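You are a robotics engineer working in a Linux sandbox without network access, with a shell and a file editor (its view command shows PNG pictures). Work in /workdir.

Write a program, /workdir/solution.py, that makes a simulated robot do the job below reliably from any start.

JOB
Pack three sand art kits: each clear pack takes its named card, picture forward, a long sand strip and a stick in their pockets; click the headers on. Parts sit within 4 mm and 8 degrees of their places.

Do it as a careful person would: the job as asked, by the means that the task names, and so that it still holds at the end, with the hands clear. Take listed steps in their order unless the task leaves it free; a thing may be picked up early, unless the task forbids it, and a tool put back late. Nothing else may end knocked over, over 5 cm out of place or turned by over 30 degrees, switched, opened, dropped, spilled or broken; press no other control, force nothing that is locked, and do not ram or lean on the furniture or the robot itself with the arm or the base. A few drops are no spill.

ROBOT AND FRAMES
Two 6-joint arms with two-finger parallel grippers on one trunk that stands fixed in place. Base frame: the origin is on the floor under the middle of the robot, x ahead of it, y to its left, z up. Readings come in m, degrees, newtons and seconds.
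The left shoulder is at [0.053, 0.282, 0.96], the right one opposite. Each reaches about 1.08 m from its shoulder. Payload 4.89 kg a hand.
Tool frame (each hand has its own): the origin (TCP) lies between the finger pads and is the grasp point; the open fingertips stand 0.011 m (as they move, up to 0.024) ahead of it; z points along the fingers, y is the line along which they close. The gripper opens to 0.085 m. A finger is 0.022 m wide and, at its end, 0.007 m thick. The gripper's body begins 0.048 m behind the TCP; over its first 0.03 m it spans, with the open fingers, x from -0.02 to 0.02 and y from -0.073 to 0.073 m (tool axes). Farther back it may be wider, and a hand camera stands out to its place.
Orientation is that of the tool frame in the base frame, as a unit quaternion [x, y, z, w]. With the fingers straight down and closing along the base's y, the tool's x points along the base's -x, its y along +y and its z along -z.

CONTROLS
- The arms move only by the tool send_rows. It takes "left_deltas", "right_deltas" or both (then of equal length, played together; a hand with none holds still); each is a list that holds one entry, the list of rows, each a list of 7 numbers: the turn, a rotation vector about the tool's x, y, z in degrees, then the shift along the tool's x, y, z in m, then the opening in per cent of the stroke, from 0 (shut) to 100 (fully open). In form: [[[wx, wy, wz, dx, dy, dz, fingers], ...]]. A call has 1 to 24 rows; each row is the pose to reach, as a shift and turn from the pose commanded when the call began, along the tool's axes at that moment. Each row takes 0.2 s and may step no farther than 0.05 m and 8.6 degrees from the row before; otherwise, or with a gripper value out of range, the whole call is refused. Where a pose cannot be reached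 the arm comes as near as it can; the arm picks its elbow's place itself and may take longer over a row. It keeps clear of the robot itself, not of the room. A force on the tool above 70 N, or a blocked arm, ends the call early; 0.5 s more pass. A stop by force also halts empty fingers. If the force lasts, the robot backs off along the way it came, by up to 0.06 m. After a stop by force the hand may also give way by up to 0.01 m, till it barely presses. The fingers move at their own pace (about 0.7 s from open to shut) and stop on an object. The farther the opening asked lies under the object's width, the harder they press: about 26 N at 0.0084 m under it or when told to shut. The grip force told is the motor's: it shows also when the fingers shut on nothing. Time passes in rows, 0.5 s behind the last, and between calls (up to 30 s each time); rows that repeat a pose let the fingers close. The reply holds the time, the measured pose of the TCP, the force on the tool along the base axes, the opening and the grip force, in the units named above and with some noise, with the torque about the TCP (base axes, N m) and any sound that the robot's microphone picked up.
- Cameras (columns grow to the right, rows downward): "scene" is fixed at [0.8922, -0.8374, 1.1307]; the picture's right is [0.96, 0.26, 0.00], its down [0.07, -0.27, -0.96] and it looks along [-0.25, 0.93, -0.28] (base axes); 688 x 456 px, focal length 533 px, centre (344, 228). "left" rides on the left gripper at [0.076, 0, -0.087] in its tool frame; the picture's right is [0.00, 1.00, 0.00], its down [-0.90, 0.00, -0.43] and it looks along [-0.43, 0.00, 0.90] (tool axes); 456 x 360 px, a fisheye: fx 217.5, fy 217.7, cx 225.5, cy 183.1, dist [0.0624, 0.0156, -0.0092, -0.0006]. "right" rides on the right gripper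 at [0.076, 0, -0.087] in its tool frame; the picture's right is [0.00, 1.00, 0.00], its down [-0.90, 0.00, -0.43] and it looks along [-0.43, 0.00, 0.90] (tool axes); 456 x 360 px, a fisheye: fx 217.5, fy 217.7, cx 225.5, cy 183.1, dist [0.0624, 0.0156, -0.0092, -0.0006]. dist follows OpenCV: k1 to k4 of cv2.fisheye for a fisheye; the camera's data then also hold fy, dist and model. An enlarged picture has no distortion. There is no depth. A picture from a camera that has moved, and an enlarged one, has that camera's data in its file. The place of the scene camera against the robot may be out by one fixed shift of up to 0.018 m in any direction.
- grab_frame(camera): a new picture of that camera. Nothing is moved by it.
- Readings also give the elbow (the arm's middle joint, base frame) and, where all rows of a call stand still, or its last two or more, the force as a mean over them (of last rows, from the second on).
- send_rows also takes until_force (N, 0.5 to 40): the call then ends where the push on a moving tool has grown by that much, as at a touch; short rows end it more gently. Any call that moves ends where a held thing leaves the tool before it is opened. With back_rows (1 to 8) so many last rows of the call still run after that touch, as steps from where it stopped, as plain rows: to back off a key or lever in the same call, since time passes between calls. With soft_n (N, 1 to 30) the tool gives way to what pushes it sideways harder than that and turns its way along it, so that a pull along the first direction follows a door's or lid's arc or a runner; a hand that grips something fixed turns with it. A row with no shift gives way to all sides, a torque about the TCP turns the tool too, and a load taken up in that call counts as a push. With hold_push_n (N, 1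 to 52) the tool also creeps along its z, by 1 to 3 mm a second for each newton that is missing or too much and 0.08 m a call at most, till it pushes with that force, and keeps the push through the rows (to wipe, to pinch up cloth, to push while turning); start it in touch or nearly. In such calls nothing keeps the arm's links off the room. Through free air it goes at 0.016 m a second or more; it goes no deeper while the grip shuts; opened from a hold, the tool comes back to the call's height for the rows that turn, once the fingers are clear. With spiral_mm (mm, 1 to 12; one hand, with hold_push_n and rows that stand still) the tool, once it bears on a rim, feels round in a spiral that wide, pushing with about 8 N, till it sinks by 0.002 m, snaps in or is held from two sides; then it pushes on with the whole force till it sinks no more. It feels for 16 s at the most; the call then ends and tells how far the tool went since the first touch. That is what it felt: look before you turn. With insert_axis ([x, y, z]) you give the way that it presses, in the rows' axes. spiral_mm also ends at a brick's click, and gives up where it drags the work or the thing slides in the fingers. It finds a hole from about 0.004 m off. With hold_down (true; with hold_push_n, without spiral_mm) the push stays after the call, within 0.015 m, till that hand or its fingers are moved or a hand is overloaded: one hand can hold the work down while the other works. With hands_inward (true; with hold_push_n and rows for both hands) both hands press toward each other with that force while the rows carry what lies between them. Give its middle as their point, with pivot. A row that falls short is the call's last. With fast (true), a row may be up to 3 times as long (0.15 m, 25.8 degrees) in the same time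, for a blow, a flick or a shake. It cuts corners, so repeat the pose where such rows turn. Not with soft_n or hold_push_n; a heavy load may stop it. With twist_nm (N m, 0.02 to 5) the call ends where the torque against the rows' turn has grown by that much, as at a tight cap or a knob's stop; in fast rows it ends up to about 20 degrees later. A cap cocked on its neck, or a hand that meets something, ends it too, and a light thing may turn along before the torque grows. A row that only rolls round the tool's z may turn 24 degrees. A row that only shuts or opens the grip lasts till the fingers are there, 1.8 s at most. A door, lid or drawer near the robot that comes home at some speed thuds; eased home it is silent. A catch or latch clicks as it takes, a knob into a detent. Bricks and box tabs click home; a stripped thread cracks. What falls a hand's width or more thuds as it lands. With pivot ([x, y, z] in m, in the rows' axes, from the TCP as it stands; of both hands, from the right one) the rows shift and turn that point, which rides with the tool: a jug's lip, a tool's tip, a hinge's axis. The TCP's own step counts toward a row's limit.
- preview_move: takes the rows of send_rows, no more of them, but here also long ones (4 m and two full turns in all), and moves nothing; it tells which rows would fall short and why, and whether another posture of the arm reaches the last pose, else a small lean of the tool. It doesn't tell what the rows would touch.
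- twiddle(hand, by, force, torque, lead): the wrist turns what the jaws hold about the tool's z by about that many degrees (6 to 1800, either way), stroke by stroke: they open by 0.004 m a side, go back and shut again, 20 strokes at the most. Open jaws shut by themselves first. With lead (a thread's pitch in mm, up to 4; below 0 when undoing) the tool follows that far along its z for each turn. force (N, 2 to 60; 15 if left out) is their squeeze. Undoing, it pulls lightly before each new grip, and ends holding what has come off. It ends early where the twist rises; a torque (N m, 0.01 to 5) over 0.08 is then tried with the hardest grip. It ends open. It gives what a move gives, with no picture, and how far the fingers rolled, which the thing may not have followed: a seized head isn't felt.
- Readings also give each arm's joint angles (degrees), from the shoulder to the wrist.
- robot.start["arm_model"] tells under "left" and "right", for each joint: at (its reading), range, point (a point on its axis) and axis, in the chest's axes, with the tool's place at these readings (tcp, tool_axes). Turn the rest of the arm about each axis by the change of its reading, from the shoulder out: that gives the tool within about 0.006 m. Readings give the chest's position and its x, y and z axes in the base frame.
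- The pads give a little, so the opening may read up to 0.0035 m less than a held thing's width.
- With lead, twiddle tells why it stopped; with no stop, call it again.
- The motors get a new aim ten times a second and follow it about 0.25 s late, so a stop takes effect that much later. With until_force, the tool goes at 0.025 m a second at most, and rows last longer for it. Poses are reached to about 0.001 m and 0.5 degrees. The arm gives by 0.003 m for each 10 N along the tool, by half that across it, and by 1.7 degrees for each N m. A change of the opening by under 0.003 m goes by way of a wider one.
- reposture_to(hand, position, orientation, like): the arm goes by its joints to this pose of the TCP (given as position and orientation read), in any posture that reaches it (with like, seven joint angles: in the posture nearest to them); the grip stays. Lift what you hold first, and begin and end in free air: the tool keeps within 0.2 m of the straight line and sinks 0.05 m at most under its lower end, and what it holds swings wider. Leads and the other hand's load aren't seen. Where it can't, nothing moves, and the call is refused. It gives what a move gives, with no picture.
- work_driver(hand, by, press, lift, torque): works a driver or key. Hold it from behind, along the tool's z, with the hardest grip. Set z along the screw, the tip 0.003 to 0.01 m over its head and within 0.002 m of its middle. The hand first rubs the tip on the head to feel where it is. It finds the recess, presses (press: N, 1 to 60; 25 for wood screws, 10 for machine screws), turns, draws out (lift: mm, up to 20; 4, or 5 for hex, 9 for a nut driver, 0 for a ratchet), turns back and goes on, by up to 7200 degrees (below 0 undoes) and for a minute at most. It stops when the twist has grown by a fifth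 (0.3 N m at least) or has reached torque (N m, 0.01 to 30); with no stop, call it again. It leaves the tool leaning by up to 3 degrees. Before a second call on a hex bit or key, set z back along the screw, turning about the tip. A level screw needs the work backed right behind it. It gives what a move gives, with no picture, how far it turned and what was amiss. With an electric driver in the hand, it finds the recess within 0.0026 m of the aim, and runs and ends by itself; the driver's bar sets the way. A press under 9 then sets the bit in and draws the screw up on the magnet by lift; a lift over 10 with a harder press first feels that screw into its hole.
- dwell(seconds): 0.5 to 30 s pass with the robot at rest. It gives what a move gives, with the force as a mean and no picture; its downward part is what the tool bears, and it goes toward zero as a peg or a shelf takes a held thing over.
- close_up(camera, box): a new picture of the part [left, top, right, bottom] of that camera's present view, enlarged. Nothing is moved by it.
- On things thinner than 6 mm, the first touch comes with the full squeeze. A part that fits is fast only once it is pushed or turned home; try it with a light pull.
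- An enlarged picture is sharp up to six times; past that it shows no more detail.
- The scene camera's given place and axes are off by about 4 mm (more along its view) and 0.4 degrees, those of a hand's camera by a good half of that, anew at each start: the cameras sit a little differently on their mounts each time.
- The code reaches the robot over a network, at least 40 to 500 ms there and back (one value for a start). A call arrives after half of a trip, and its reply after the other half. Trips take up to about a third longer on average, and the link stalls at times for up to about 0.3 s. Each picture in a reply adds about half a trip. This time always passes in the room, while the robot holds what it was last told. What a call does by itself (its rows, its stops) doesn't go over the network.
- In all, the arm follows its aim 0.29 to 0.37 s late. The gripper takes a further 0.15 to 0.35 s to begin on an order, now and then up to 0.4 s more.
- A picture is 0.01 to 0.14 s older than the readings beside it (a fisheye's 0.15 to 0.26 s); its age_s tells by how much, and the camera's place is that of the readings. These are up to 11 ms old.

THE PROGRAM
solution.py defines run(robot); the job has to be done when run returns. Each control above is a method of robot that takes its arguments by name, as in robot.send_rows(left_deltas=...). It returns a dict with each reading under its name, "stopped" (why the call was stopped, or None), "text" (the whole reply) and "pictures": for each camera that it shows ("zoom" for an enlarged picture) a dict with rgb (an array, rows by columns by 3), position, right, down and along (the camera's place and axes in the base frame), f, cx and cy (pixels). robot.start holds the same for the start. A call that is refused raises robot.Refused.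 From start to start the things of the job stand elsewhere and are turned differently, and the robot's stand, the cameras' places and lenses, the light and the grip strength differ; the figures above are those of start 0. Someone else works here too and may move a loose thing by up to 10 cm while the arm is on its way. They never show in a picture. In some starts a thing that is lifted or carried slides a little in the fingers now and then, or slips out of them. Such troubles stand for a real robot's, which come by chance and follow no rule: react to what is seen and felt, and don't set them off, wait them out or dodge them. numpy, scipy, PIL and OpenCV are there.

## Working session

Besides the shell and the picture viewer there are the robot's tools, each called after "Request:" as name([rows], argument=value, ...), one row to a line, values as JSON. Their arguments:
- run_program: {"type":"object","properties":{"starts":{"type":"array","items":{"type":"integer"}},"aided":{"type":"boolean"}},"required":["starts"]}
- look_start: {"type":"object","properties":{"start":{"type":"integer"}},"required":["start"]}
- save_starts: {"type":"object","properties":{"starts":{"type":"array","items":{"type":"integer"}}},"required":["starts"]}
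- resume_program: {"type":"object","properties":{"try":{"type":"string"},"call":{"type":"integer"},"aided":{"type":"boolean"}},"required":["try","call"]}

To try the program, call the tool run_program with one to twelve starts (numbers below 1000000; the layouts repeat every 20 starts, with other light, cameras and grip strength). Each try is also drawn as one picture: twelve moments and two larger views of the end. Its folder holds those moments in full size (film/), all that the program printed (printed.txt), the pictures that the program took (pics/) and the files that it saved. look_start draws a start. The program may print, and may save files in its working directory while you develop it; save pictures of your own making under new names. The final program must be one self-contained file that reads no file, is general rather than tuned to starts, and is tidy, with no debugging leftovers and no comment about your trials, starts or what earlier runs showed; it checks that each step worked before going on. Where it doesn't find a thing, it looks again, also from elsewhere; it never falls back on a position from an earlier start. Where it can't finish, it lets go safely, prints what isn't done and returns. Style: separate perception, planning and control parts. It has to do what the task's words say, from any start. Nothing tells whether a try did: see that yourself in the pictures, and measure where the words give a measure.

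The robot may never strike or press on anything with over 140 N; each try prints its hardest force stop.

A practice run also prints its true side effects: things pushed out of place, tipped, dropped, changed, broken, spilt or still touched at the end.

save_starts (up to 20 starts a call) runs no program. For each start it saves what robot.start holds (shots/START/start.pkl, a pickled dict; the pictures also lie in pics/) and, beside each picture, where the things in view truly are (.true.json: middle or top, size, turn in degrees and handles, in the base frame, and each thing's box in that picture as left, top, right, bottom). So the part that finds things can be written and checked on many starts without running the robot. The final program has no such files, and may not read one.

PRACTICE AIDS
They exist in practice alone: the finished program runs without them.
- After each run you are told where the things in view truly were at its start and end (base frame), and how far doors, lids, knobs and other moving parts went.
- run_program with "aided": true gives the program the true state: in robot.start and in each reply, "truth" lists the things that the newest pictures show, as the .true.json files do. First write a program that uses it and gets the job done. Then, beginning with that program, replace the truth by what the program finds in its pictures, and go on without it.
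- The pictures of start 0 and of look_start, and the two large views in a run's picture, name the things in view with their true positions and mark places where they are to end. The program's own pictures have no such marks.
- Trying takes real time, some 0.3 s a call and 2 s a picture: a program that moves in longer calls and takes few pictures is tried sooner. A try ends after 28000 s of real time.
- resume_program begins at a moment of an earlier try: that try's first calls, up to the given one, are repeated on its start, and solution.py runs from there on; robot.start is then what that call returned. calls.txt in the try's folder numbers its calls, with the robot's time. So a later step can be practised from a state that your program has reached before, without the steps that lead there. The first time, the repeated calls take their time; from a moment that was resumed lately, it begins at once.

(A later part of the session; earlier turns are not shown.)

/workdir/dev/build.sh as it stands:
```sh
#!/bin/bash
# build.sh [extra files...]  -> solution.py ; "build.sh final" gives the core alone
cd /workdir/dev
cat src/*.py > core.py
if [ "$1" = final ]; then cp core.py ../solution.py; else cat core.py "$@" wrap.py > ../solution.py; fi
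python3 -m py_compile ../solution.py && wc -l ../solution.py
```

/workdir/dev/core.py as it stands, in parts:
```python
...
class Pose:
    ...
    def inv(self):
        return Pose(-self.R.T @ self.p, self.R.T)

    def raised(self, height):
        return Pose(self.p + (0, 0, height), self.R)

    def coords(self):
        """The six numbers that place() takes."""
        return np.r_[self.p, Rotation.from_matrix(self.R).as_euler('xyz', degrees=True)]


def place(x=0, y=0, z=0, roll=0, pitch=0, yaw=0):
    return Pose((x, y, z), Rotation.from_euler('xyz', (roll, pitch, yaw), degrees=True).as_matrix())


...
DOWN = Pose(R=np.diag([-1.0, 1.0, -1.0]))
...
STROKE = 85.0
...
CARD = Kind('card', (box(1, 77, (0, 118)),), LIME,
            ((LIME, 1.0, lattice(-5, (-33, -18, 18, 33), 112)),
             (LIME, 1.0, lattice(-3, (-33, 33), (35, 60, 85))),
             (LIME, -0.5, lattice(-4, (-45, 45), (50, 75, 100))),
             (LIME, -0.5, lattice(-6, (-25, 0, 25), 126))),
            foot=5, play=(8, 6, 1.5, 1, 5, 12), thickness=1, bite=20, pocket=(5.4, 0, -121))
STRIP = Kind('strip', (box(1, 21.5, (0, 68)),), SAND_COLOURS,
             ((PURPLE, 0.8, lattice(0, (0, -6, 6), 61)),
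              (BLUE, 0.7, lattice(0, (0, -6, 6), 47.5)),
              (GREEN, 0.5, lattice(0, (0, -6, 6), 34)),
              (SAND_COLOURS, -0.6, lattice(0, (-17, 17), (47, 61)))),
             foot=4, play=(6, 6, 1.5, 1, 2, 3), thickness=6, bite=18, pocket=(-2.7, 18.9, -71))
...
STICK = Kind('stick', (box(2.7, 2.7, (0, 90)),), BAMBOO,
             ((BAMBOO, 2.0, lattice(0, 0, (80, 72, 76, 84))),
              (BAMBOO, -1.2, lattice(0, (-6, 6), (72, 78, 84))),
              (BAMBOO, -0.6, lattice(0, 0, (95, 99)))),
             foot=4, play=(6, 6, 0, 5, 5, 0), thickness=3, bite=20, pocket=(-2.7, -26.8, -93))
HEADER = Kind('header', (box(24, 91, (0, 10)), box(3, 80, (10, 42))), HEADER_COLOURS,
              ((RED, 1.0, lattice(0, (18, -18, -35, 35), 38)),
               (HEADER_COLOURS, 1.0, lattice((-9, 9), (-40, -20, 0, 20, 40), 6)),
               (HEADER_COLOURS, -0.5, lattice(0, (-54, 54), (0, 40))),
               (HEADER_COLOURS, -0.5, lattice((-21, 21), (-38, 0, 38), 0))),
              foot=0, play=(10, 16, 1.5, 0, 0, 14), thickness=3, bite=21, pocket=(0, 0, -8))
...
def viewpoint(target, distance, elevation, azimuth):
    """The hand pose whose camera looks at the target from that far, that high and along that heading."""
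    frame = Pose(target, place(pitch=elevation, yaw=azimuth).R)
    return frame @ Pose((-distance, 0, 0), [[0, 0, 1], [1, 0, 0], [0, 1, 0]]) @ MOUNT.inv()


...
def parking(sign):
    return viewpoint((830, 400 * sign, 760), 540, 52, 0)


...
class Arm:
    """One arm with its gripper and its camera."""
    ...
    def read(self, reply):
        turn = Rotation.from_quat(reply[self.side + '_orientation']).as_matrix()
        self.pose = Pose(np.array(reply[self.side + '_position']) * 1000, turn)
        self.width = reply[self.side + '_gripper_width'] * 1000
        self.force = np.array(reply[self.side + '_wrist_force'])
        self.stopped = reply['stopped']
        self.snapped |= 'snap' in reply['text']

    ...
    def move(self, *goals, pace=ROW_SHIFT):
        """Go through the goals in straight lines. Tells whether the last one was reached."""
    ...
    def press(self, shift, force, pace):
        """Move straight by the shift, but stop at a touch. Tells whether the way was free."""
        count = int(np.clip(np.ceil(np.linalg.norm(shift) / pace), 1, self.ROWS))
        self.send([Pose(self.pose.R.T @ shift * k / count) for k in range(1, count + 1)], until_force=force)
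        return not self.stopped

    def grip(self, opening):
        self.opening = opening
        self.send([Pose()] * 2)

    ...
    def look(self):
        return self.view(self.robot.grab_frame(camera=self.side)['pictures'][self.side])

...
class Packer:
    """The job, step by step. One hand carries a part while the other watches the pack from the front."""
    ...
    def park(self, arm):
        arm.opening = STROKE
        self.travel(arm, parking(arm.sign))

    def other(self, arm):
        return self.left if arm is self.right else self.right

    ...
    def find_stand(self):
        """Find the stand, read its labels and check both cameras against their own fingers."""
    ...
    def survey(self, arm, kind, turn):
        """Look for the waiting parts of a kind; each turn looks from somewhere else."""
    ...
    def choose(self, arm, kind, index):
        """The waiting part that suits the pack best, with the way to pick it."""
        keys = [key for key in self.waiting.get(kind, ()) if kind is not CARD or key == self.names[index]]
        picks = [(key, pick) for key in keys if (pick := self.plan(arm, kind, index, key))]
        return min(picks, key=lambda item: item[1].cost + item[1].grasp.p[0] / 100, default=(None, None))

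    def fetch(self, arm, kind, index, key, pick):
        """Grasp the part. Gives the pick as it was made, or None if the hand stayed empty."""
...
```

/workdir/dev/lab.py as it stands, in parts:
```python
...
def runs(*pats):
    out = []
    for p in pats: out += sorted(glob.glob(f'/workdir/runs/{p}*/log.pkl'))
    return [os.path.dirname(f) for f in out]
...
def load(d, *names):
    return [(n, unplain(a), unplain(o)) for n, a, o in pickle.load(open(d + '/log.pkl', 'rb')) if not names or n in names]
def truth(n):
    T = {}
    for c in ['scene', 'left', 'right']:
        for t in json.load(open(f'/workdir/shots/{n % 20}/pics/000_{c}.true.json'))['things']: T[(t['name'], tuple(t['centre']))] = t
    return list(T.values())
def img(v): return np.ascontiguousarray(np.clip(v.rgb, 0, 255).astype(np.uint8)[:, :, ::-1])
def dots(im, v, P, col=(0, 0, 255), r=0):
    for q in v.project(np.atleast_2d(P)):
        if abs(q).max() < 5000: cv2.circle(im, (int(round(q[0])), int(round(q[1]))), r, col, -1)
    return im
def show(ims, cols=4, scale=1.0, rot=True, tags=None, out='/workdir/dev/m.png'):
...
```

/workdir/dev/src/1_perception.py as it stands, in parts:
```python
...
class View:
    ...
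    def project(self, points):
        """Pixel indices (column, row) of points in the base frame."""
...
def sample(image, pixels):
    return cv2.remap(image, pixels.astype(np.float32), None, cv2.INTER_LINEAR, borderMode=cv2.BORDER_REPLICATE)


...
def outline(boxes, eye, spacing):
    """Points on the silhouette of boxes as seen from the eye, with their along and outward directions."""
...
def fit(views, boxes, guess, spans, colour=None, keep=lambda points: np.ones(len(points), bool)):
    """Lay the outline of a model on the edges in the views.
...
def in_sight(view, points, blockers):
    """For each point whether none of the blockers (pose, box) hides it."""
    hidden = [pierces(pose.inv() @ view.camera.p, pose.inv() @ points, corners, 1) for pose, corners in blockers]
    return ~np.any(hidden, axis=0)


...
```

View /workdir/runs/016_start44/film.png

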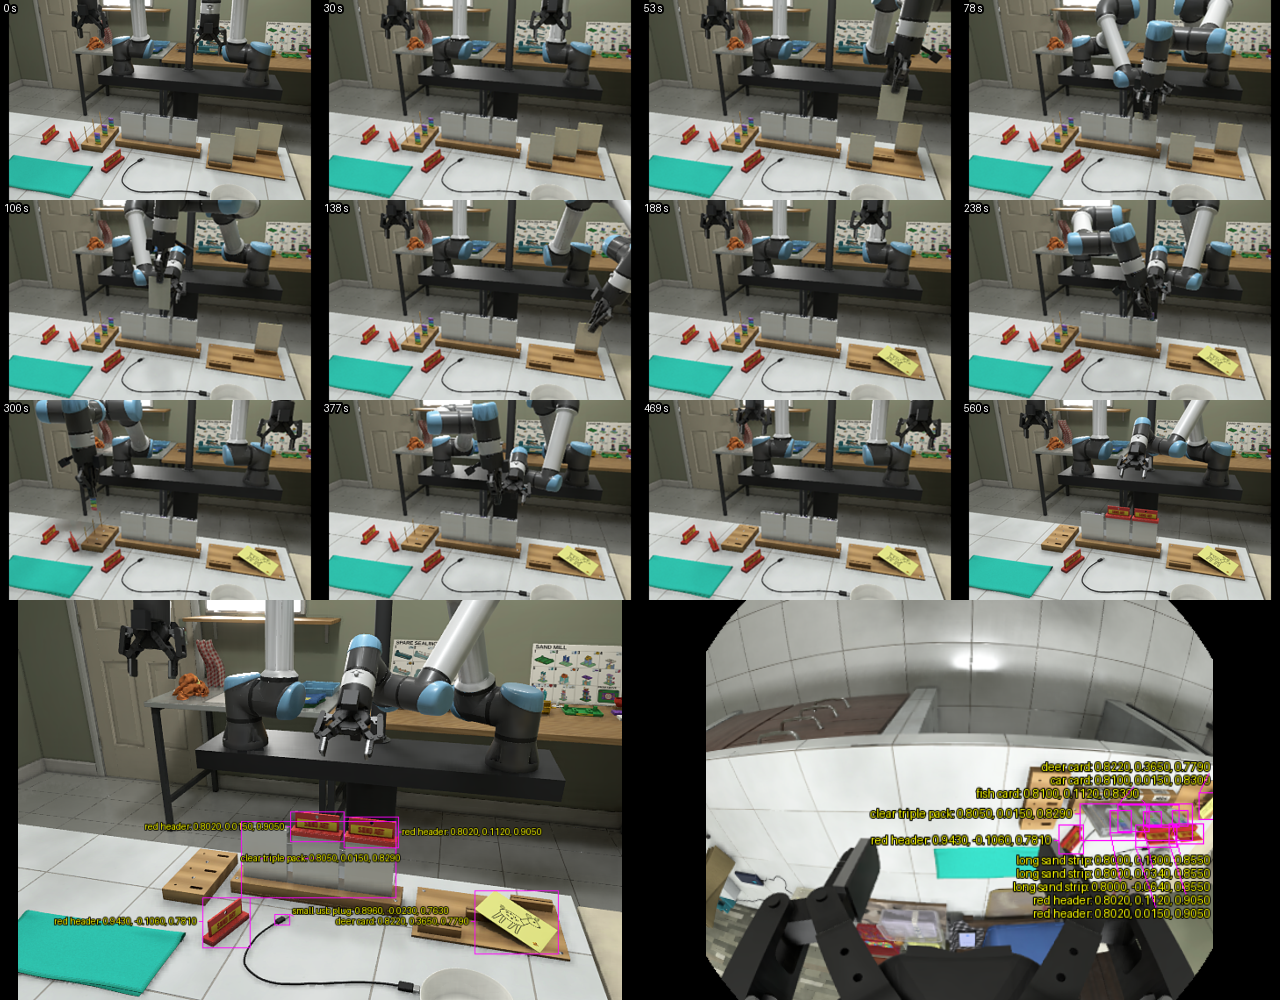

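```bash
cd /workdir/runs; python3 -c "
from PIL import Image
ims=[Image.open(f'016_start{n}/film.png').crop((0,600,640,1000)) for n in (32,34,35,36,37,33)]
M=Image.new('RGB',(1280,1200))
for k,im in enumerate(ims): M.paste(im,(k%2*640,k//2*400))
M.save('/workdir/dev/m.png')"; cat 016_start36/said.txt | tail -32 | cut -c1-200
```

```text
520 choose header 1 5 [ 847.1 -406.8  759.2    0.     0.     2.7]
529   FETCH FAILED
529 choose header 1 None None
534 survey header 0 {0: [919.0, -413.0, 5.0], 1: [844.0, -332.0, 3.0]}
534 choose header 1 5 [ 843.6 -332.1  759.     0.     0.     2.8]
549   grip 3.3 [ 0.1 -0.8 -1.3]
568   lined (0, 0) [ 0.   0.2  3.   0.4  0.1 -0.1] slid [ 0.1 -0.5  1.6 -0.1 -0.  -0.2] pack [-4.5  0. ]
572     ! right [850.5  11.4 927. ] 3.3 heard: snap
572   sink 11.0 7.5 [-0.1 -2.2  4.1] x 0.1
576   sure header 1
580 choose header 2 0 [ 919.2 -412.8  759.     0.     0.     5. ]
590   FETCH FAILED
590 choose header 2 None None
594 survey header 0 {0: [919.0, -413.0, 5.0]}
594 choose header 2 0 [ 919.4 -412.8  758.8    0.     0.     5.1]
606   FETCH FAILED
606 choose header 2 None None
611 survey header 0 {0: [919.0, -413.0, 5.0]}
611 choose header 2 0 [ 919.3 -413.   758.9    0.     0.     5.1]
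623   FETCH FAILED
623 choose header 2 None None
627 survey header 0 {0: [919.0, -413.0, 5.0]}
627 choose header 2 0 [ 919.3 -412.8  759.     0.     0.     5.1]
639   FETCH FAILED
639 choose header 2 None None
644 survey header 0 {0: [919.0, -413.0, 5.0]}
644 choose header 2 0 [ 919.4 -412.8  759.1    0.     0.     5. ]
656   FETCH FAILED
656 choose header 2 None None
660 survey header 0 {0: [919.0, -413.0, 5.0]}
660 choose header 2 0 [ 919.2 -412.8  759.     0.     0.     5.1]
672   FETCH FAILED
```

View /workdir/dev/m.png

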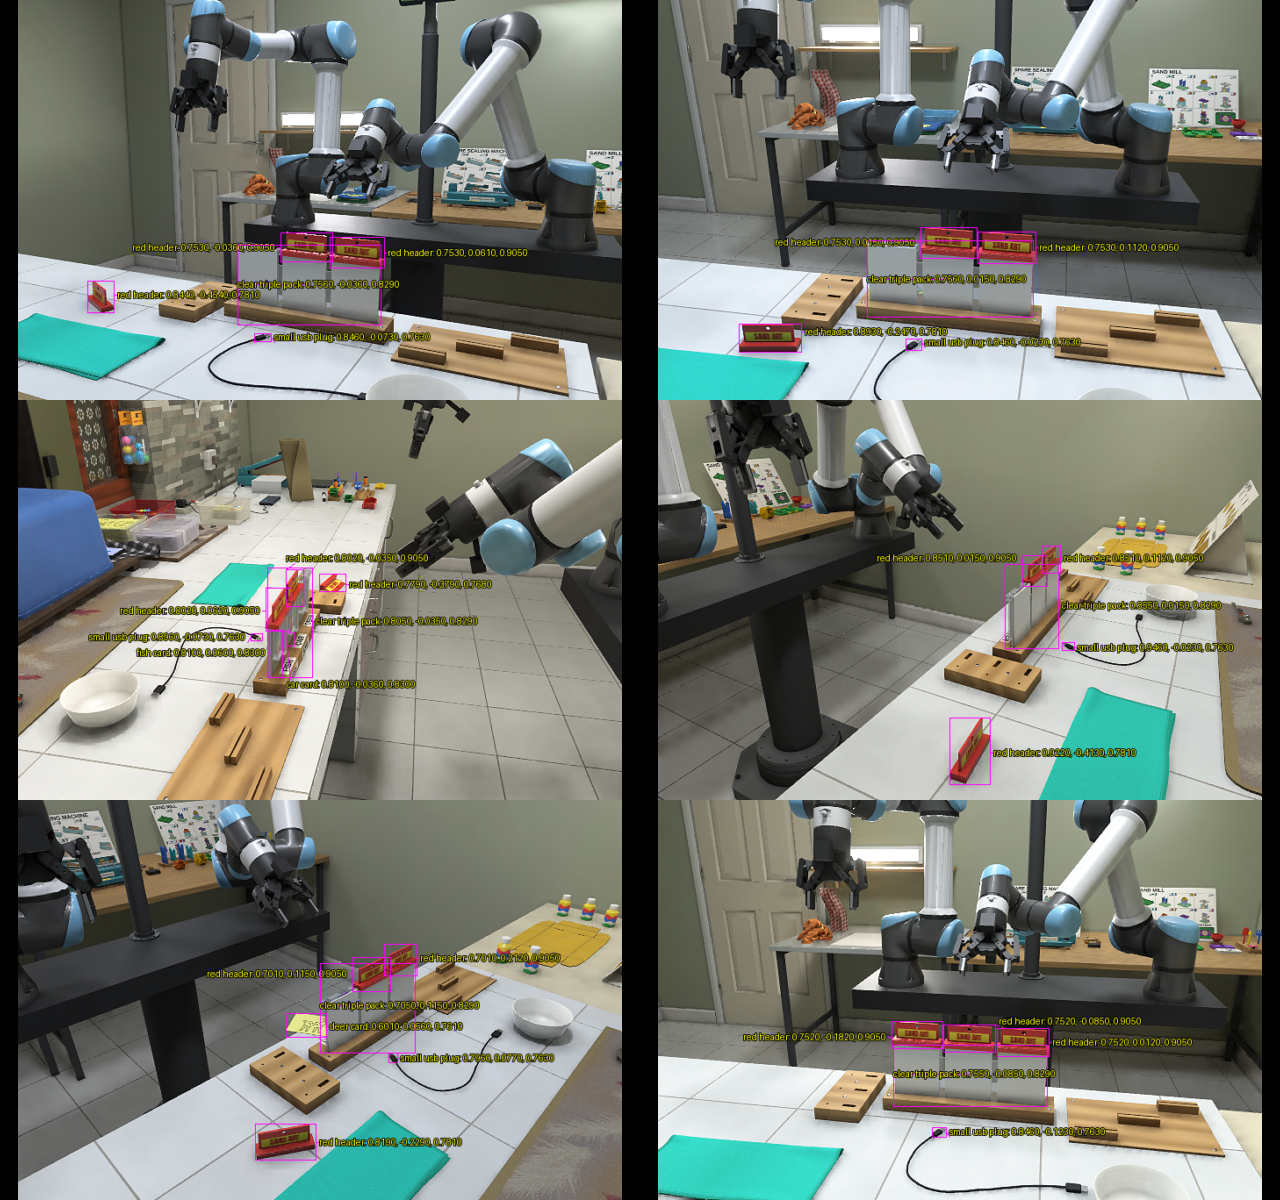

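```bash
cd /workdir; cat > /tmp/a.py <<'E'
exec(open('/workdir/dev/lab.py').read())
d=runs('016_start36')[0]
L=load(d,'measure_header')
print(len(L))
ims=[];tags=[]
for n,a,o in L[-14:-8]:
    v,rough,bl=a
    print(rough.coords(), o and o.coords(), np.linalg.norm(v.camera.p-rough.p))
    im=img(v)
    P=outline(HEADER.boxes, rough.inv()@v.camera.p,2)[0]
    k=in_sight(v,rough@P,bl)
    dots(im,v,rough@P[k],(0,255,0)); dots(im,v,rough@P[~k],(255,0,0))
    print(k.mean(), fit([v],HEADER.boxes,rough,HEADER.play,HEADER.colour,lambda p: in_sight(v,rough@p,bl))[1])
    ims.append(im)
show(ims,cols=3,scale=0.7)
E
python3 /tmp/a.py; grep -n -E " (19[0-9]|20[0-9])\.[0-9] s" runs/016_start37/calls.txt; cat shots/17/pics/000_scene.true.json | head -c 1200
```

```text
19
[ 916.   -412.    759.76    0.      0.      0.  ] [ 919.18 -412.8   758.98    0.      0.      5.05] 632.8354262006433
1.0 0.963963963963964
[ 840.   -332.    759.76    0.      0.      0.  ] [ 843.6  -332.13  758.97    0.      0.      2.78] 565.9049737423649
1.0 0.984375
[ 843.6  -332.13  758.97    0.      0.      2.78] [ 845.64 -330.74  758.41    0.      0.      2.73] 185.8455290687472
0.9133333333333333 0.9324324324324325
[ 919.18 -412.8   758.98    0.      0.      5.05] [ 921.64 -411.8   758.56    0.      0.      4.81] 185.90426517647592
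0.8445945945945946 0.9699248120300752
[ 916.   -412.    759.76    0.      0.      0.  ] [ 919.38 -412.78  758.81    0.      0.      5.1 ] 631.2831129875302
1.0 0.9459459459459459
[ 919.38 -412.78  758.81    0.      0.      5.1 ] [ 921.5  -411.61  758.63    0.      0.      4.85] 186.78368817336204
0.8513513513513513 0.9562043795620438
100:100 193.7 s send_rows
101:101 193.9 s close_up
102:102 194.4 s close_up
103:103 197.1 s send_rows
104:104 198.3 s dwell
105:105 199.6 s dwell
106:106 200.9 s dwell
107:107 202.8 s send_rows
108:108 204.9 s send_rows
109:109 205.2 s close_up
110:110 205.6 s close_up
111:111 207.5 s send_rows
112:112 209.0 s send_rows
{"time_s": 0.0, "things": [{"name": "fish card", "centre": [0.709, 0.42, 0.824], "size": [0.077, 0.001, 0.118], "yaw": -90.0, "tilt": 3, "foot_top_z": [0.765, 0.883], "box": [494, 312, 562, 404]}, {"name": "car card", "centre": [0.765, 0.342, 0.824], "size": [0.077, 0.001, 0.118], "yaw": -90.0, "tilt": 3, "foot_top_z": [0.765, 0.883], "box": [429, 317, 493, 413]}, {"name": "deer card", "centre": [0.653, 0.498, 0.824], "size": [0.077, 0.001, 0.118], "yaw": -90.0, "tilt": 3, "foot_top_z": [0.765, 0.883], "box": [556, 306, 627, 397]}, {"name": "long sand strip", "centre": [0.652, -0.095, 0.798], "size": [0.023, 0.006, 0.068], "yaw": -90.0, "tilt": 0, "foot_top_z": [0.764, 0.832], "box": [225, 283, 237, 310]}, {"name": "long bamboo stick", "centre": [0.654, -0.139, 0.809], "size": [0.003, 0.003, 0.09], "yaw": -90.0, "tilt": 3, "foot_top_z": [0.764, 0.854], "box": [208, 269, 212, 295]}, {"name": "long sand strip", "centre": [0.712, -0.095, 0.798], "size": [0.023, 0.006, 0.068], "yaw": -90.0, "tilt": 0, "foot_top_z": [0.764, 0.832], "box": [205, 294, 217, 323]}, {"name": "long bamboo stick", "centre": [0.714, -0.139, 0.809], "size":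 [0.003, 0.003, 0.09], "yaw": -90.0, "tilt": 3, "foot_to
```

View /workdir/dev/m.png

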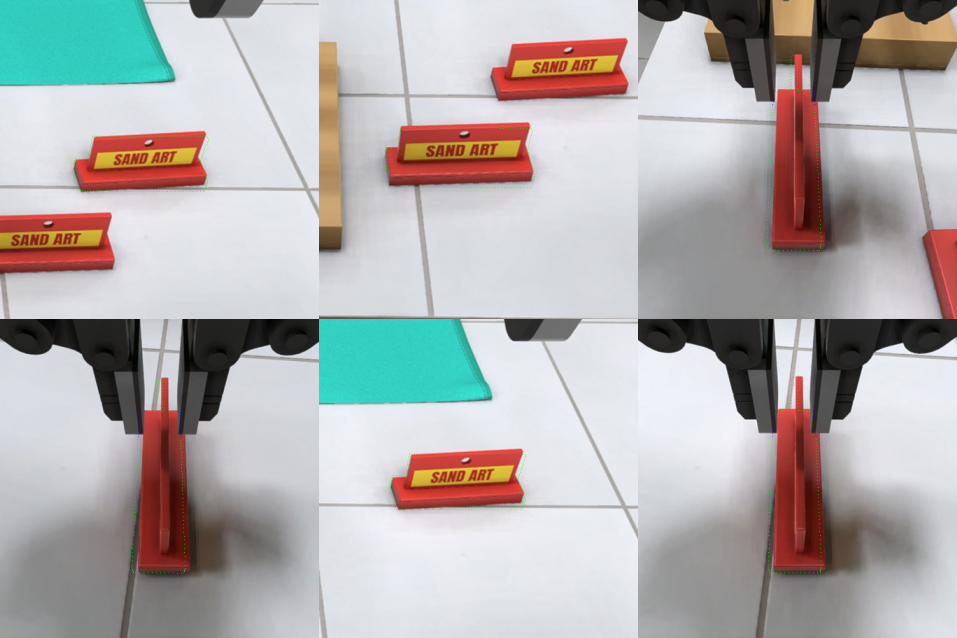

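```bash
cd /workdir; cat > dev/exp1.py <<'E'
def run(robot):
    arm = Arm(robot, 'left'); other = Arm(robot, 'right')
    arm.opening = STROKE
    arm.move(arm.pose.raised(40))
    other.move(parking(-1))
    arm.move(viewpoint((620, 56, 760), 330, 65, -30))
    r = robot.grab_frame(camera='left')
    T = [t for t in r['truth'] if 'deer' in t['name']][0]; print(T)
    c = np.array(T['centre']) * 1000
    yaw = (T['yaw'] - 90 + 90) % 180 - 90
    g = place(*c[:2], 760, yaw=yaw) @ DOWN
    arm.move(g.raised(60)); arm.look()
    arm.move(g.raised(18)); arm.look()
    arm.press(np.array((0, 0, -12.)), 4, 1.5)
    print('touch', arm.pose.p, arm.force, arm.stopped)
    arm.look()
    arm.grip(70)
    print('grip', arm.pose.p, arm.force, arm.width)
    arm.look()
    arm.move(arm.pose.raised(10), pace=3); print('up', arm.pose.p, arm.force, arm.width)
    arm.move(arm.pose.raised(100), pace=10); print('up', arm.pose.p, arm.force, arm.width)
    r = robot.grab_frame(camera='left')
    print([t for t in r['truth'] if 'deer' in t['name']])
    arm.move(arm.pose.raised(100)@place(pitch=60), pace=20); print('up', arm.pose.p, arm.force, arm.width)
    r = robot.grab_frame(camera='left')
    print([t for t in r['truth'] if 'deer' in t['name']])
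E
dev/build.sh spy.py exp1.py
```

```text
1252 ../solution.py
```

Request:
resume_program(try="016_start37", call=106, aided=true)

```text
start 37: the program ran to its end; ended at 228 s after 17 calls; force stops 0; side effects: kit card deer on the floor; picture: runs/017_start37/film.png
truly, at the start (base frame, m): fish card middle [0.709, 0.42, 0.824], turned -90.0 degrees; car card middle [0.765, 0.342, 0.824], turned -90.0 degrees; deer card middle [0.653, 0.498, 0.824], turned -90.0 degrees; long sand strip middle [0.652, -0.095, 0.798], turned -90.0 degrees; long bamboo stick middle [0.654, -0.139, 0.809], turned -90.0 degrees; long sand strip middle [0.712, -0.095, 0.798], turned -90.0 degrees; long bamboo stick middle [0.714, -0.139, 0.809], turned -90.0 degrees; long sand strip middle [0.772, -0.095, 0.798], turned -90.0 degrees; long bamboo stick middle [0.774, -0.139, 0.809], turned -90.0 degrees; red header middle [0.819, -0.229, 0.781], turned 58.0 degrees; red header middle [0.803, 0.001, 0.781], turned 123.0 degrees; red header middle [0.696, -0.342, 0.781], turned -33.0 degrees; clear triple pack middle [0.706, 0.115, 0.829], turned -90.0 degrees
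truly, at the end (base frame, m): fish card middle [0.712, 0.211, 0.83], turned -90.0 degrees; car card middle [0.712, 0.115, 0.83], turned -90.0 degrees; deer card middle [0.418, 0.099, 0.001], turned -46.0 degrees; long sand strip middle [0.652, -0.095, 0.798], turned -90.0 degrees; long bamboo stick middle [0.654, -0.139, 0.809], turned -90.0 degrees; long sand strip middle [0.712, -0.095, 0.798], turned -90.0 degrees; long bamboo stick middle [0.714, -0.139, 0.809], turned -90.0 degrees; long sand strip middle [0.772, -0.095, 0.798], turned -90.0 degrees; long bamboo stick middle [0.774, -0.139, 0.809], turned -90.0 degrees; red header middle [0.819, -0.229, 0.781], turned 58.0 degrees; red header middle [0.803, 0.001, 0.781], turned 123.0 degrees; red header middle [0.696, -0.342, 0.781], turned -33.0 degrees; clear triple pack middle [0.707, 0.115, 0.829], turned -90.0 degrees; small usb plug middle [0.796, 0.077, 0.763], turned -30.0 degrees
{'name': 'deer card', 'centre': [0.418, 0.099, 0.001], 'size': [0.077, 0.001, 0.118], 'yaw': -46.0, 'tilt': 90, 'foot_top_z': [0.0, 0.001]}
touch [416.7  99.6 765.6] [ 0.2 -0.4  0.4] None
grip [416.7  99.6 765.8] [-0.2  0.3  1.5] 70.4
up [416.9  99.5 775.9] [0.1 0.5 0.2] 70.4
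up [416.9  99.5 875.3] [-0.2 -0.3  0.5] 70.4
[{'name': 'deer card', 'centre': [0.418, 0.099, 0.001], 'size': [0.077, 0.001, 0.118], 'yaw': -46.0, 'tilt': 90, 'foot_top_z': [0.0, 0.001]}]
up [416.7  99.7 975.9] [-0.4  0.   0.3] 70.4
[{'name': 'deer card', 'centre': [0.418, 0.099, 0.001], 'size': [0.077, 0.001, 0.118], 'yaw': -46.0, 'tilt': 90, 'foot_top_z': [0.0, 0.001]}]
```

```bash
cd /workdir; cat > /tmp/a.py <<'E'
exec(open('/workdir/dev/lab.py').read())
for n in range(20):
    T=truth(n)
    P=[t for t in T if 'pack' in t['name']][0]['centre']
    print(n,P[:2],[(round((t['centre'][0]-P[0])*1000),round((t['centre'][1]-P[1])*1000),int(t['yaw'])) for t in T if 'header' in t['name']], set(t['name'] for t in T)-{'fish card','car card','deer card','long sand strip','long bamboo stick','red header','clear triple pack'})
d=runs('016_start37')[0]
L=load(d,'spot_parts')
def ortho(v,z=760,x0=520,x1=1050,y0=-450,y1=700,s=1.1):
    X,Y=np.meshgrid(np.arange(x1,x0,-1/s),np.arange(y1,y0,-1/s),indexing='ij')
    return np.clip(sample(v.rgb,v.project(np.stack([X,Y,0*X+z],-1))),0,255).astype(np.uint8)[:,:,::-1].copy()
vs=[a[0][0] for n,a,o in L if len(a[0])==1]
print(len(vs))
show([ortho(vs[2]),ortho(vs[3])],cols=1,rot=False)
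E
python3 /tmp/a.py
```

```text
0 [0.756, 0.115] [(125, -290, -116), (137, -424, 95), (0, -340, 57)] set()
1 [0.706, 0.115] [(3, -359, -24), (97, -461, -48), (127, -323, 83)] set()
2 [0.706, 0.015] [(-89, -100, -85), (24, -418, -127), (125, -329, -94)] set()
3 [0.656, -0.035] [(140, -225, 87), (-3, -407, 102), (125, -339, 91)] {'green mat', 'small usb plug'}Traceback (most recent call last):
  File "/tmp/a.py", line 4, in <module>
    P=[t for t in T if 'pack' in t['name']][0]['centre']
      ~~~~~~~~~~~~~~~~~~~~~~~~~~~~~~~~~~~~~^^^
IndexError: list index out of range
```

View /workdir/dev/m.png

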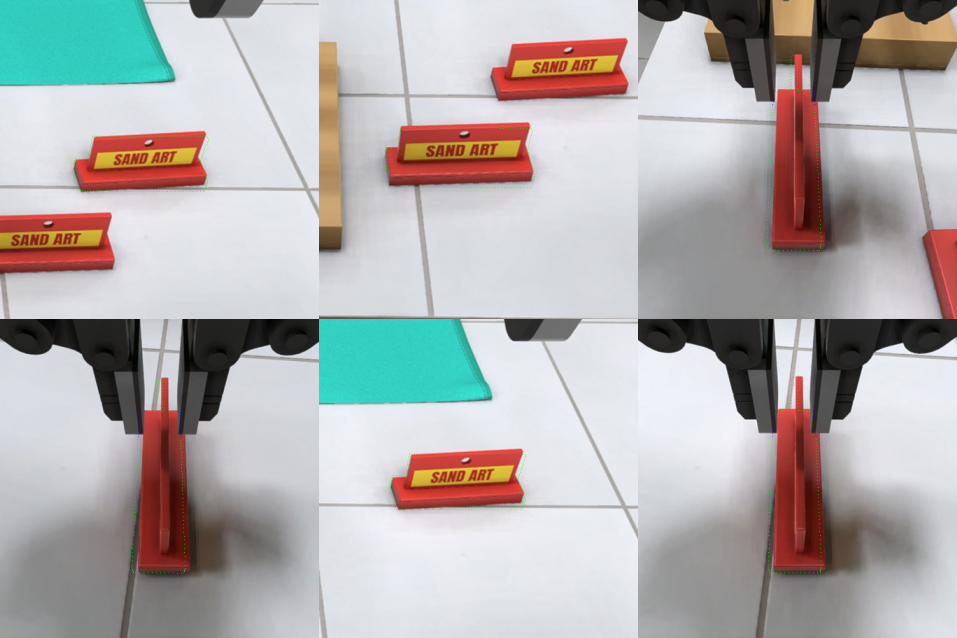

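```bash
cd /workdir; cat > /tmp/a.py <<'E'
exec(open('/workdir/dev/lab.py').read())
d=runs('016_start37')[0]
L=load(d,'spot_parts','spot_stand')
def ortho(v,z=760,x0=520,x1=1050,y0=-450,y1=700,s=1.0):
    X,Y=np.meshgrid(np.arange(x1,x0,-1/s),np.arange(y1,y0,-1/s),indexing='ij')
    return np.clip(sample(v.rgb,v.project(np.stack([X,Y,0*X+z],-1))),0,255).astype(np.uint8)[:,:,::-1].copy()
vs=[a[0][0] for n,a,o in L if len(a[0])==1]
print(len(vs), [v.camera.p for v in vs])
show([ortho(vs[2]),ortho(vs[3])],cols=1,rot=False)
E
python3 /tmp/a.py
```

```text
8 [array([ 498.78,  230.53, 1194.07]), array([ 497.95,  233.16, 1193.59]), array([ 743.78,  217.69, 1164.42]), array([ 626.23,  380.78, 1172.41]), array([ 770.57,   83.64, 1156.44]), array([ 497.71,  232.41, 1195.42]), array([ 501.1 , -230.3 , 1192.09]), array([ 499.53, -231.86, 1192.34])]
```

View /workdir/dev/m.png

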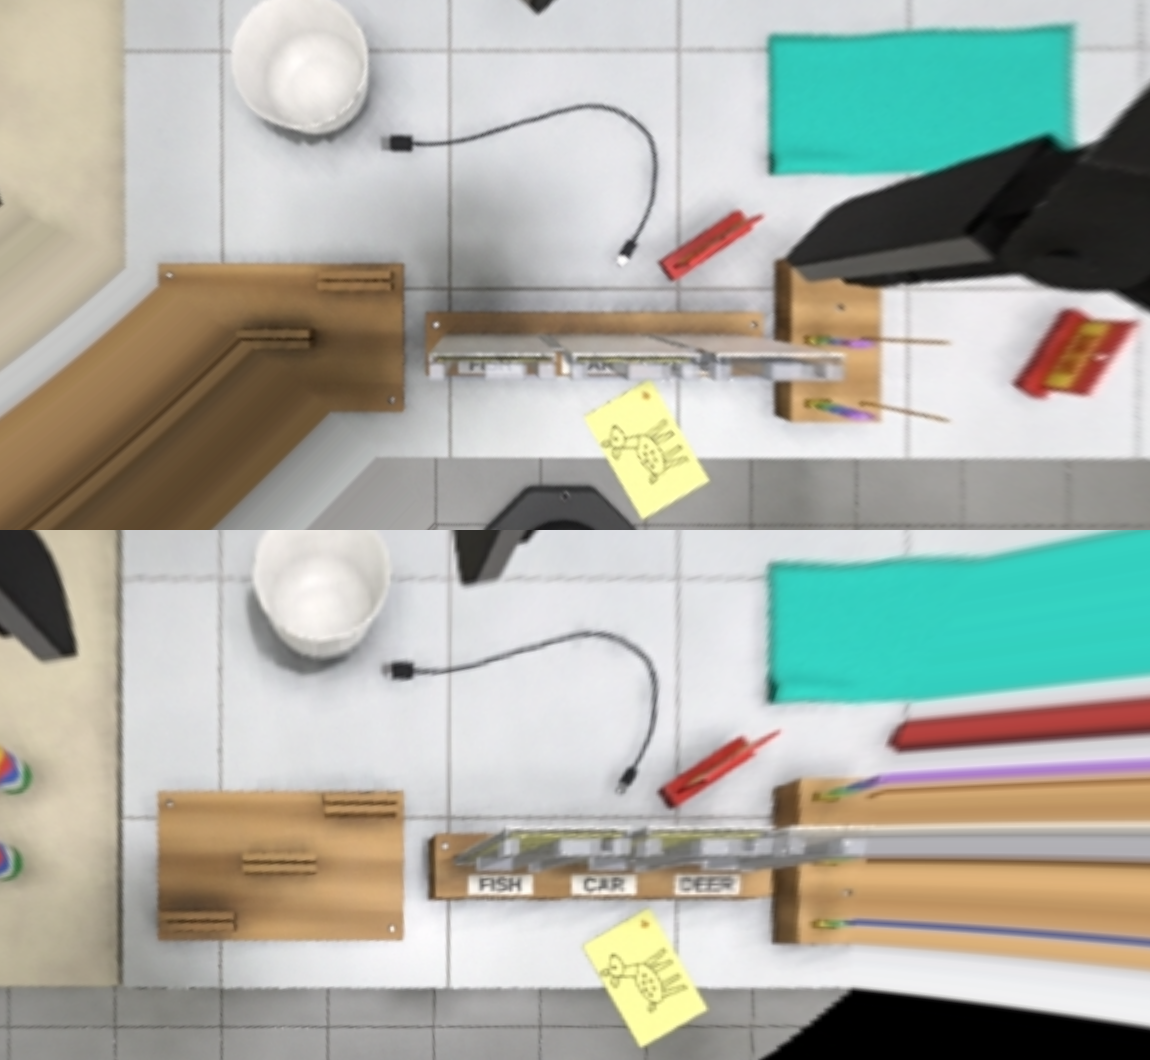

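```bash
cd /workdir; cat > dev/exp1.py <<'E'
def run(robot):
    P = Packer(robot); P.find_stand()
    def truth(name, at):
        r = robot.grab_frame(camera=arm.side)
        T = [t for t in r['truth'] if name in t['name']]
        return min(T, key=lambda t: np.linalg.norm(np.array(t['centre'][:2]) * 1000 - at[:2]))
    for kind, spot, name in ((CARD, (800, 260), 'card'), (STRIP, (830, -300), 'strip'), (STICK, (800, -200), 'stick')):
        arm = P.left if kind is CARD else P.right
        P.park(P.other(arm))
        P.waiting[kind] = P.survey(arm, kind, 0)
        key, pick = P.choose(arm, kind, 0)
        P.fetch(arm, kind, 0, key, pick)
        arm.move(*pick.way)
        lay = place(*spot, 775, pitch=25) @ pick.hold
        arm.move(lay.raised(130), lay)
        arm.grip(70)
        arm.move(lay.raised(130))
        arm.opening = STROKE
        arm.move(viewpoint((spot[0] + 50, spot[1], 760), 280, 65, 0))
        T = truth(name, np.array(spot)); print(T)
        c = np.array(T['centre']) * 1000
        yaw = (T['yaw'] - 90 + 90) % 180 - 90
        g = place(*c[:2], 760, yaw=yaw) @ DOWN
        wide = {CARD: 85, STRIP: 36, STICK: 18}[kind]
        arm.opening = wide
        arm.move(g.raised(100)); arm.look()
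        z = {CARD: 18, STRIP: 28, STICK: 30}[kind]
        arm.move(g.raised(z)); arm.look()
        arm.press(np.array((0, 0, -14.)), 4, 1.5)
        print('touch', arm.pose.p, arm.force, arm.stopped, arm.width)
        arm.look()
        arm.grip({CARD: 68, STRIP: 12, STICK: 0}[kind])
        print('grip', arm.pose.p, arm.force, arm.width)
        arm.look()
        arm.move(arm.pose.raised(10), pace=3); print('up', arm.pose.p, arm.force, arm.width)
        arm.move(arm.pose.raised(100), pace=10); print('up', arm.pose.p, arm.force, arm.width)
        print(truth(name, c))
        arm.move(arm.pose.raised(60) @ place(pitch=-50), pace=20); print('up', arm.pose.p, arm.force, arm.width)
        print(truth(name, c))
        arm.move(g.raised(z + 5)); arm.grip(wide); arm.move(g.raised(150))
E
dev/build.sh spy.py exp1.py
```

```text
1266 ../solution.py
```

Request:
run_program(starts=[3], aided=true)

```text
start 3: the program ran to its end; ended at 205 s after 112 calls; force stops 0; side effects: none; picture: runs/018_start3/film.png
truly, at the start (base frame, m): fish card middle [0.659, 0.27, 0.824], turned -90.0 degrees; car card middle [0.715, 0.192, 0.824], turned -90.0 degrees; deer card middle [0.603, 0.348, 0.824], turned -90.0 degrees; long sand strip middle [0.602, -0.245, 0.798], turned -90.0 degrees; long bamboo stick middle [0.604, -0.289, 0.809], turned -90.0 degrees; long sand strip middle [0.662, -0.245, 0.798], turned -90.0 degrees; long bamboo stick middle [0.664, -0.289, 0.809], turned -90.0 degrees; long sand strip middle [0.722, -0.245, 0.798], turned -90.0 degrees; long bamboo stick middle [0.724, -0.289, 0.809], turned -90.0 degrees; red header middle [0.796, -0.26, 0.781], turned 87.0 degrees; red header middle [0.653, -0.442, 0.781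], turned 102.0 degrees; red header middle [0.781, -0.374, 0.781], turned 91.0 degrees; clear triple pack middle [0.656, -0.035, 0.829], turned -90.0 degrees; green mat middle [0.898, -0.364, 0.761]; small usb plug middle [0.746, -0.073, 0.763], turned -30.0 degrees
truly, at the end (base frame, m): fish card middle [0.762, 0.278, 0.764], turned -44.0 degrees; car card middle [0.723, 0.192, 0.824], turned -90.0 degrees; deer card middle [0.603, 0.348, 0.824], turned -90.0 degrees; long sand strip middle [0.844, -0.298, 0.765], turned -69.0 degrees; long bamboo stick middle [0.84, -0.198, 0.761], turned 92.0 degrees; long sand strip middle [0.662, -0.245, 0.798], turned -90.0 degrees; long bamboo stick middle [0.664, -0.289, 0.809], turned -90.0 degrees; long sand strip middle [0.722, -0.245, 0.798], turned -90.0 degrees; long bamboo stick middle [0.724, -0.289, 0.809], turned -90.0 degrees; red header middle [0.796, -0.26, 0.781], turned 87.0 degrees; red header middle [0.653, -0.442, 0.781], turned 102.0 degrees; red header middle [0.781, -0.374, 0.781], turned 91.0 degrees; green mat middle [0.894, -0.358, 0.761]; small usb plug middle [0.746, -0.073, 0.763], turned -30.0 degrees; usb lead middle [0.853, -0.017, 0.762]; clear triple pack middle [0.656, -0.035, 0.829], turned -90.0 degrees
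: 'fish card', 'centre': [0.756, 0.276, 0.771], 'size': [0.077, 0.001, 0.118], 'yaw': -48.0, 'tilt': 79, 'foot_top_z': [0.76, 0.783]}
touch [757.  275.3 789.9] [-0.2 -1.1  7.5] stopped in row 4 (left hand): the force on the tool changed by as much as was asked; the commanded pose now lies on the row's line, as far along as the tool got 85.4
grip [756.6 276.2 790.7] [-0.1  0.5  3. ] 67.9
up [757.1 275.7 800.6] [-0.6  0.4  1.3] 67.9
up [756.9 277.1 901.2] [ 0.2  0.4 -0.1] 67.9
{'name': 'fish card', 'centre': [0.757, 0.276, 0.771], 'size': [0.077, 0.001, 0.118], 'yaw': -47.0, 'tilt': 79, 'foot_top_z': [0.76, 0.783]}
up [757.2 274.4 960.1] [0.  0.2 0.4] 67.9
{'name': 'fish card', 'centre': [0.757, 0.276, 0.771], 'size': [0.077, 0.001, 0.118], 'yaw': -47.0, 'tilt': 79, 'foot_top_z': [0.76, 0.783]}
{'name': 'long sand strip', 'centre': [0.847, -0.301, 0.765], 'size': [0.023, 0.006, 0.068], 'yaw': -66.0, 'tilt': 90, 'foot_top_z': [0.762, 0.768]}
touch [ 849.  -301.2  785.1] [ 0.9 -0.4  0.7] stopped in row 5 (right hand): the force on the tool changed by as much as was asked; the commanded pose now lies on the row's line, as far along as the tool got 36.4
grip [ 849.2 -302.4  786.1] [-0.6  0.1  1.8] 21.9
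up [ 848.8 -302.4  794.7] [ 0.5 -0.5 -0.2] 21.9
up [ 849.8 -301.2  896.7] [-0.2 -0.1  0.5] 21.9
{'name': 'long sand strip', 'centre': [0.848, -0.302, 0.877], 'size': [0.023, 0.006, 0.068], 'yaw': -66.0, 'tilt': 89, 'foot_top_z': [0.873, 0.882]}
up [ 848.3 -302.9  954.3] [ 0.4 -0.2  0.1] 21.9
{'name': 'long sand strip', 'centre': [0.861, -0.297, 0.94], 'size': [0.023, 0.006, 0.068], 'yaw': -62.0, 'tilt': 139, 'foot_top_z': [0.912, 0.969]}
{'name': 'long bamboo stick', 'centre': [0.84, -0.208, 0.761], 'size': [0.003, 0.003, 0.09], 'yaw': -91.0, 'tilt': 90, 'foot_top_z': [0.759, 0.764]}
touch [ 842.3 -209.5  787. ] [0.4 0.  1.1] stopped in row 6 (right hand): the force on the tool changed by as much as was asked; the commanded pose now lies on the row's line, as far along as the tool got 17.8
grip [ 842.2 -209.6  786.8] [-0.3  1.1  0.8] 0.1
up [ 840.6 -209.4  797.3] [ 0.7  0.  -0.5] 0.1
up [ 840.8 -209.   896.5] [-0.2 -0.9  0.2] 0.1
{'name': 'long bamboo stick', 'centre': [0.84, -0.198, 0.761], 'size': [0.003, 0.003, 0.09], 'yaw': 92.0, 'tilt': 90, 'foot_top_z': [0.759, 0.764]}
up [ 841.3 -210.7  955.9] [0.6 0.  0.1] 0.1
{'name': 'long bamboo stick', 'centre': [0.84, -0.198, 0.761], 'size': [0.003, 0.003, 0.09], 'yaw': 92.0, 'tilt': 90, 'foot_top_z': [0.759, 0.764]}
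```

```bash
cd /workdir/runs/018_start3; ls pics/*.png | tail -22 | tr '\n' ' '; python3 -c "
from PIL import Image
import glob
fs=[f for f in sorted(glob.glob('pics/*.png')) if 'zoom' not in f]
print(fs)
L=[f for f in fs if 'left' in f][-7:-3]+[f for f in fs if 'right' in f][-7:]
M=Image.new('RGB',(456*4,360*3))
for k,f in enumerate(L): M.paste(Image.open(f).rotate(180),(k%4*456,k//4*360))
M.resize((1368,810)).save('/workdir/dev/m.png')"
```

```text
pics/051_left.png pics/055_left.png pics/057_left.png pics/065_right.png pics/068_zoom.png pics/070_zoom.png pics/083_right.png pics/086_right.png pics/088_right.png pics/090_right.png pics/092_right.png pics/096_right.png pics/098_right.png pics/105_zoom.png pics/107_zoom.png pics/120_right.png pics/122_right.png pics/124_right.png pics/126_right.png pics/128_right.png pics/132_right.png pics/134_right.png ['pics/000_left.png', 'pics/000_right.png', 'pics/000_scene.png', 'pics/002_left.png', 'pics/003_left.png', 'pics/007_right.png', 'pics/008_right.png', 'pics/022_left.png', 'pics/042_left.png', 'pics/044_left.png', 'pics/046_left.png', 'pics/049_left.png', 'pics/051_left.png', 'pics/055_left.png', 'pics/057_left.png', 'pics/065_right.png', 'pics/083_right.png', 'pics/086_right.png', 'pics/088_right.png', 'pics/090_right.png', 'pics/092_right.png', 'pics/096_right.png', 'pics/098_right.png', 'pics/120_right.png', 'pics/122_right.png', 'pics/124_right.png', 'pics/126_right.png', 'pics/128_right.png', 'pics/132_right.png', 'pics/134_right.png']
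```

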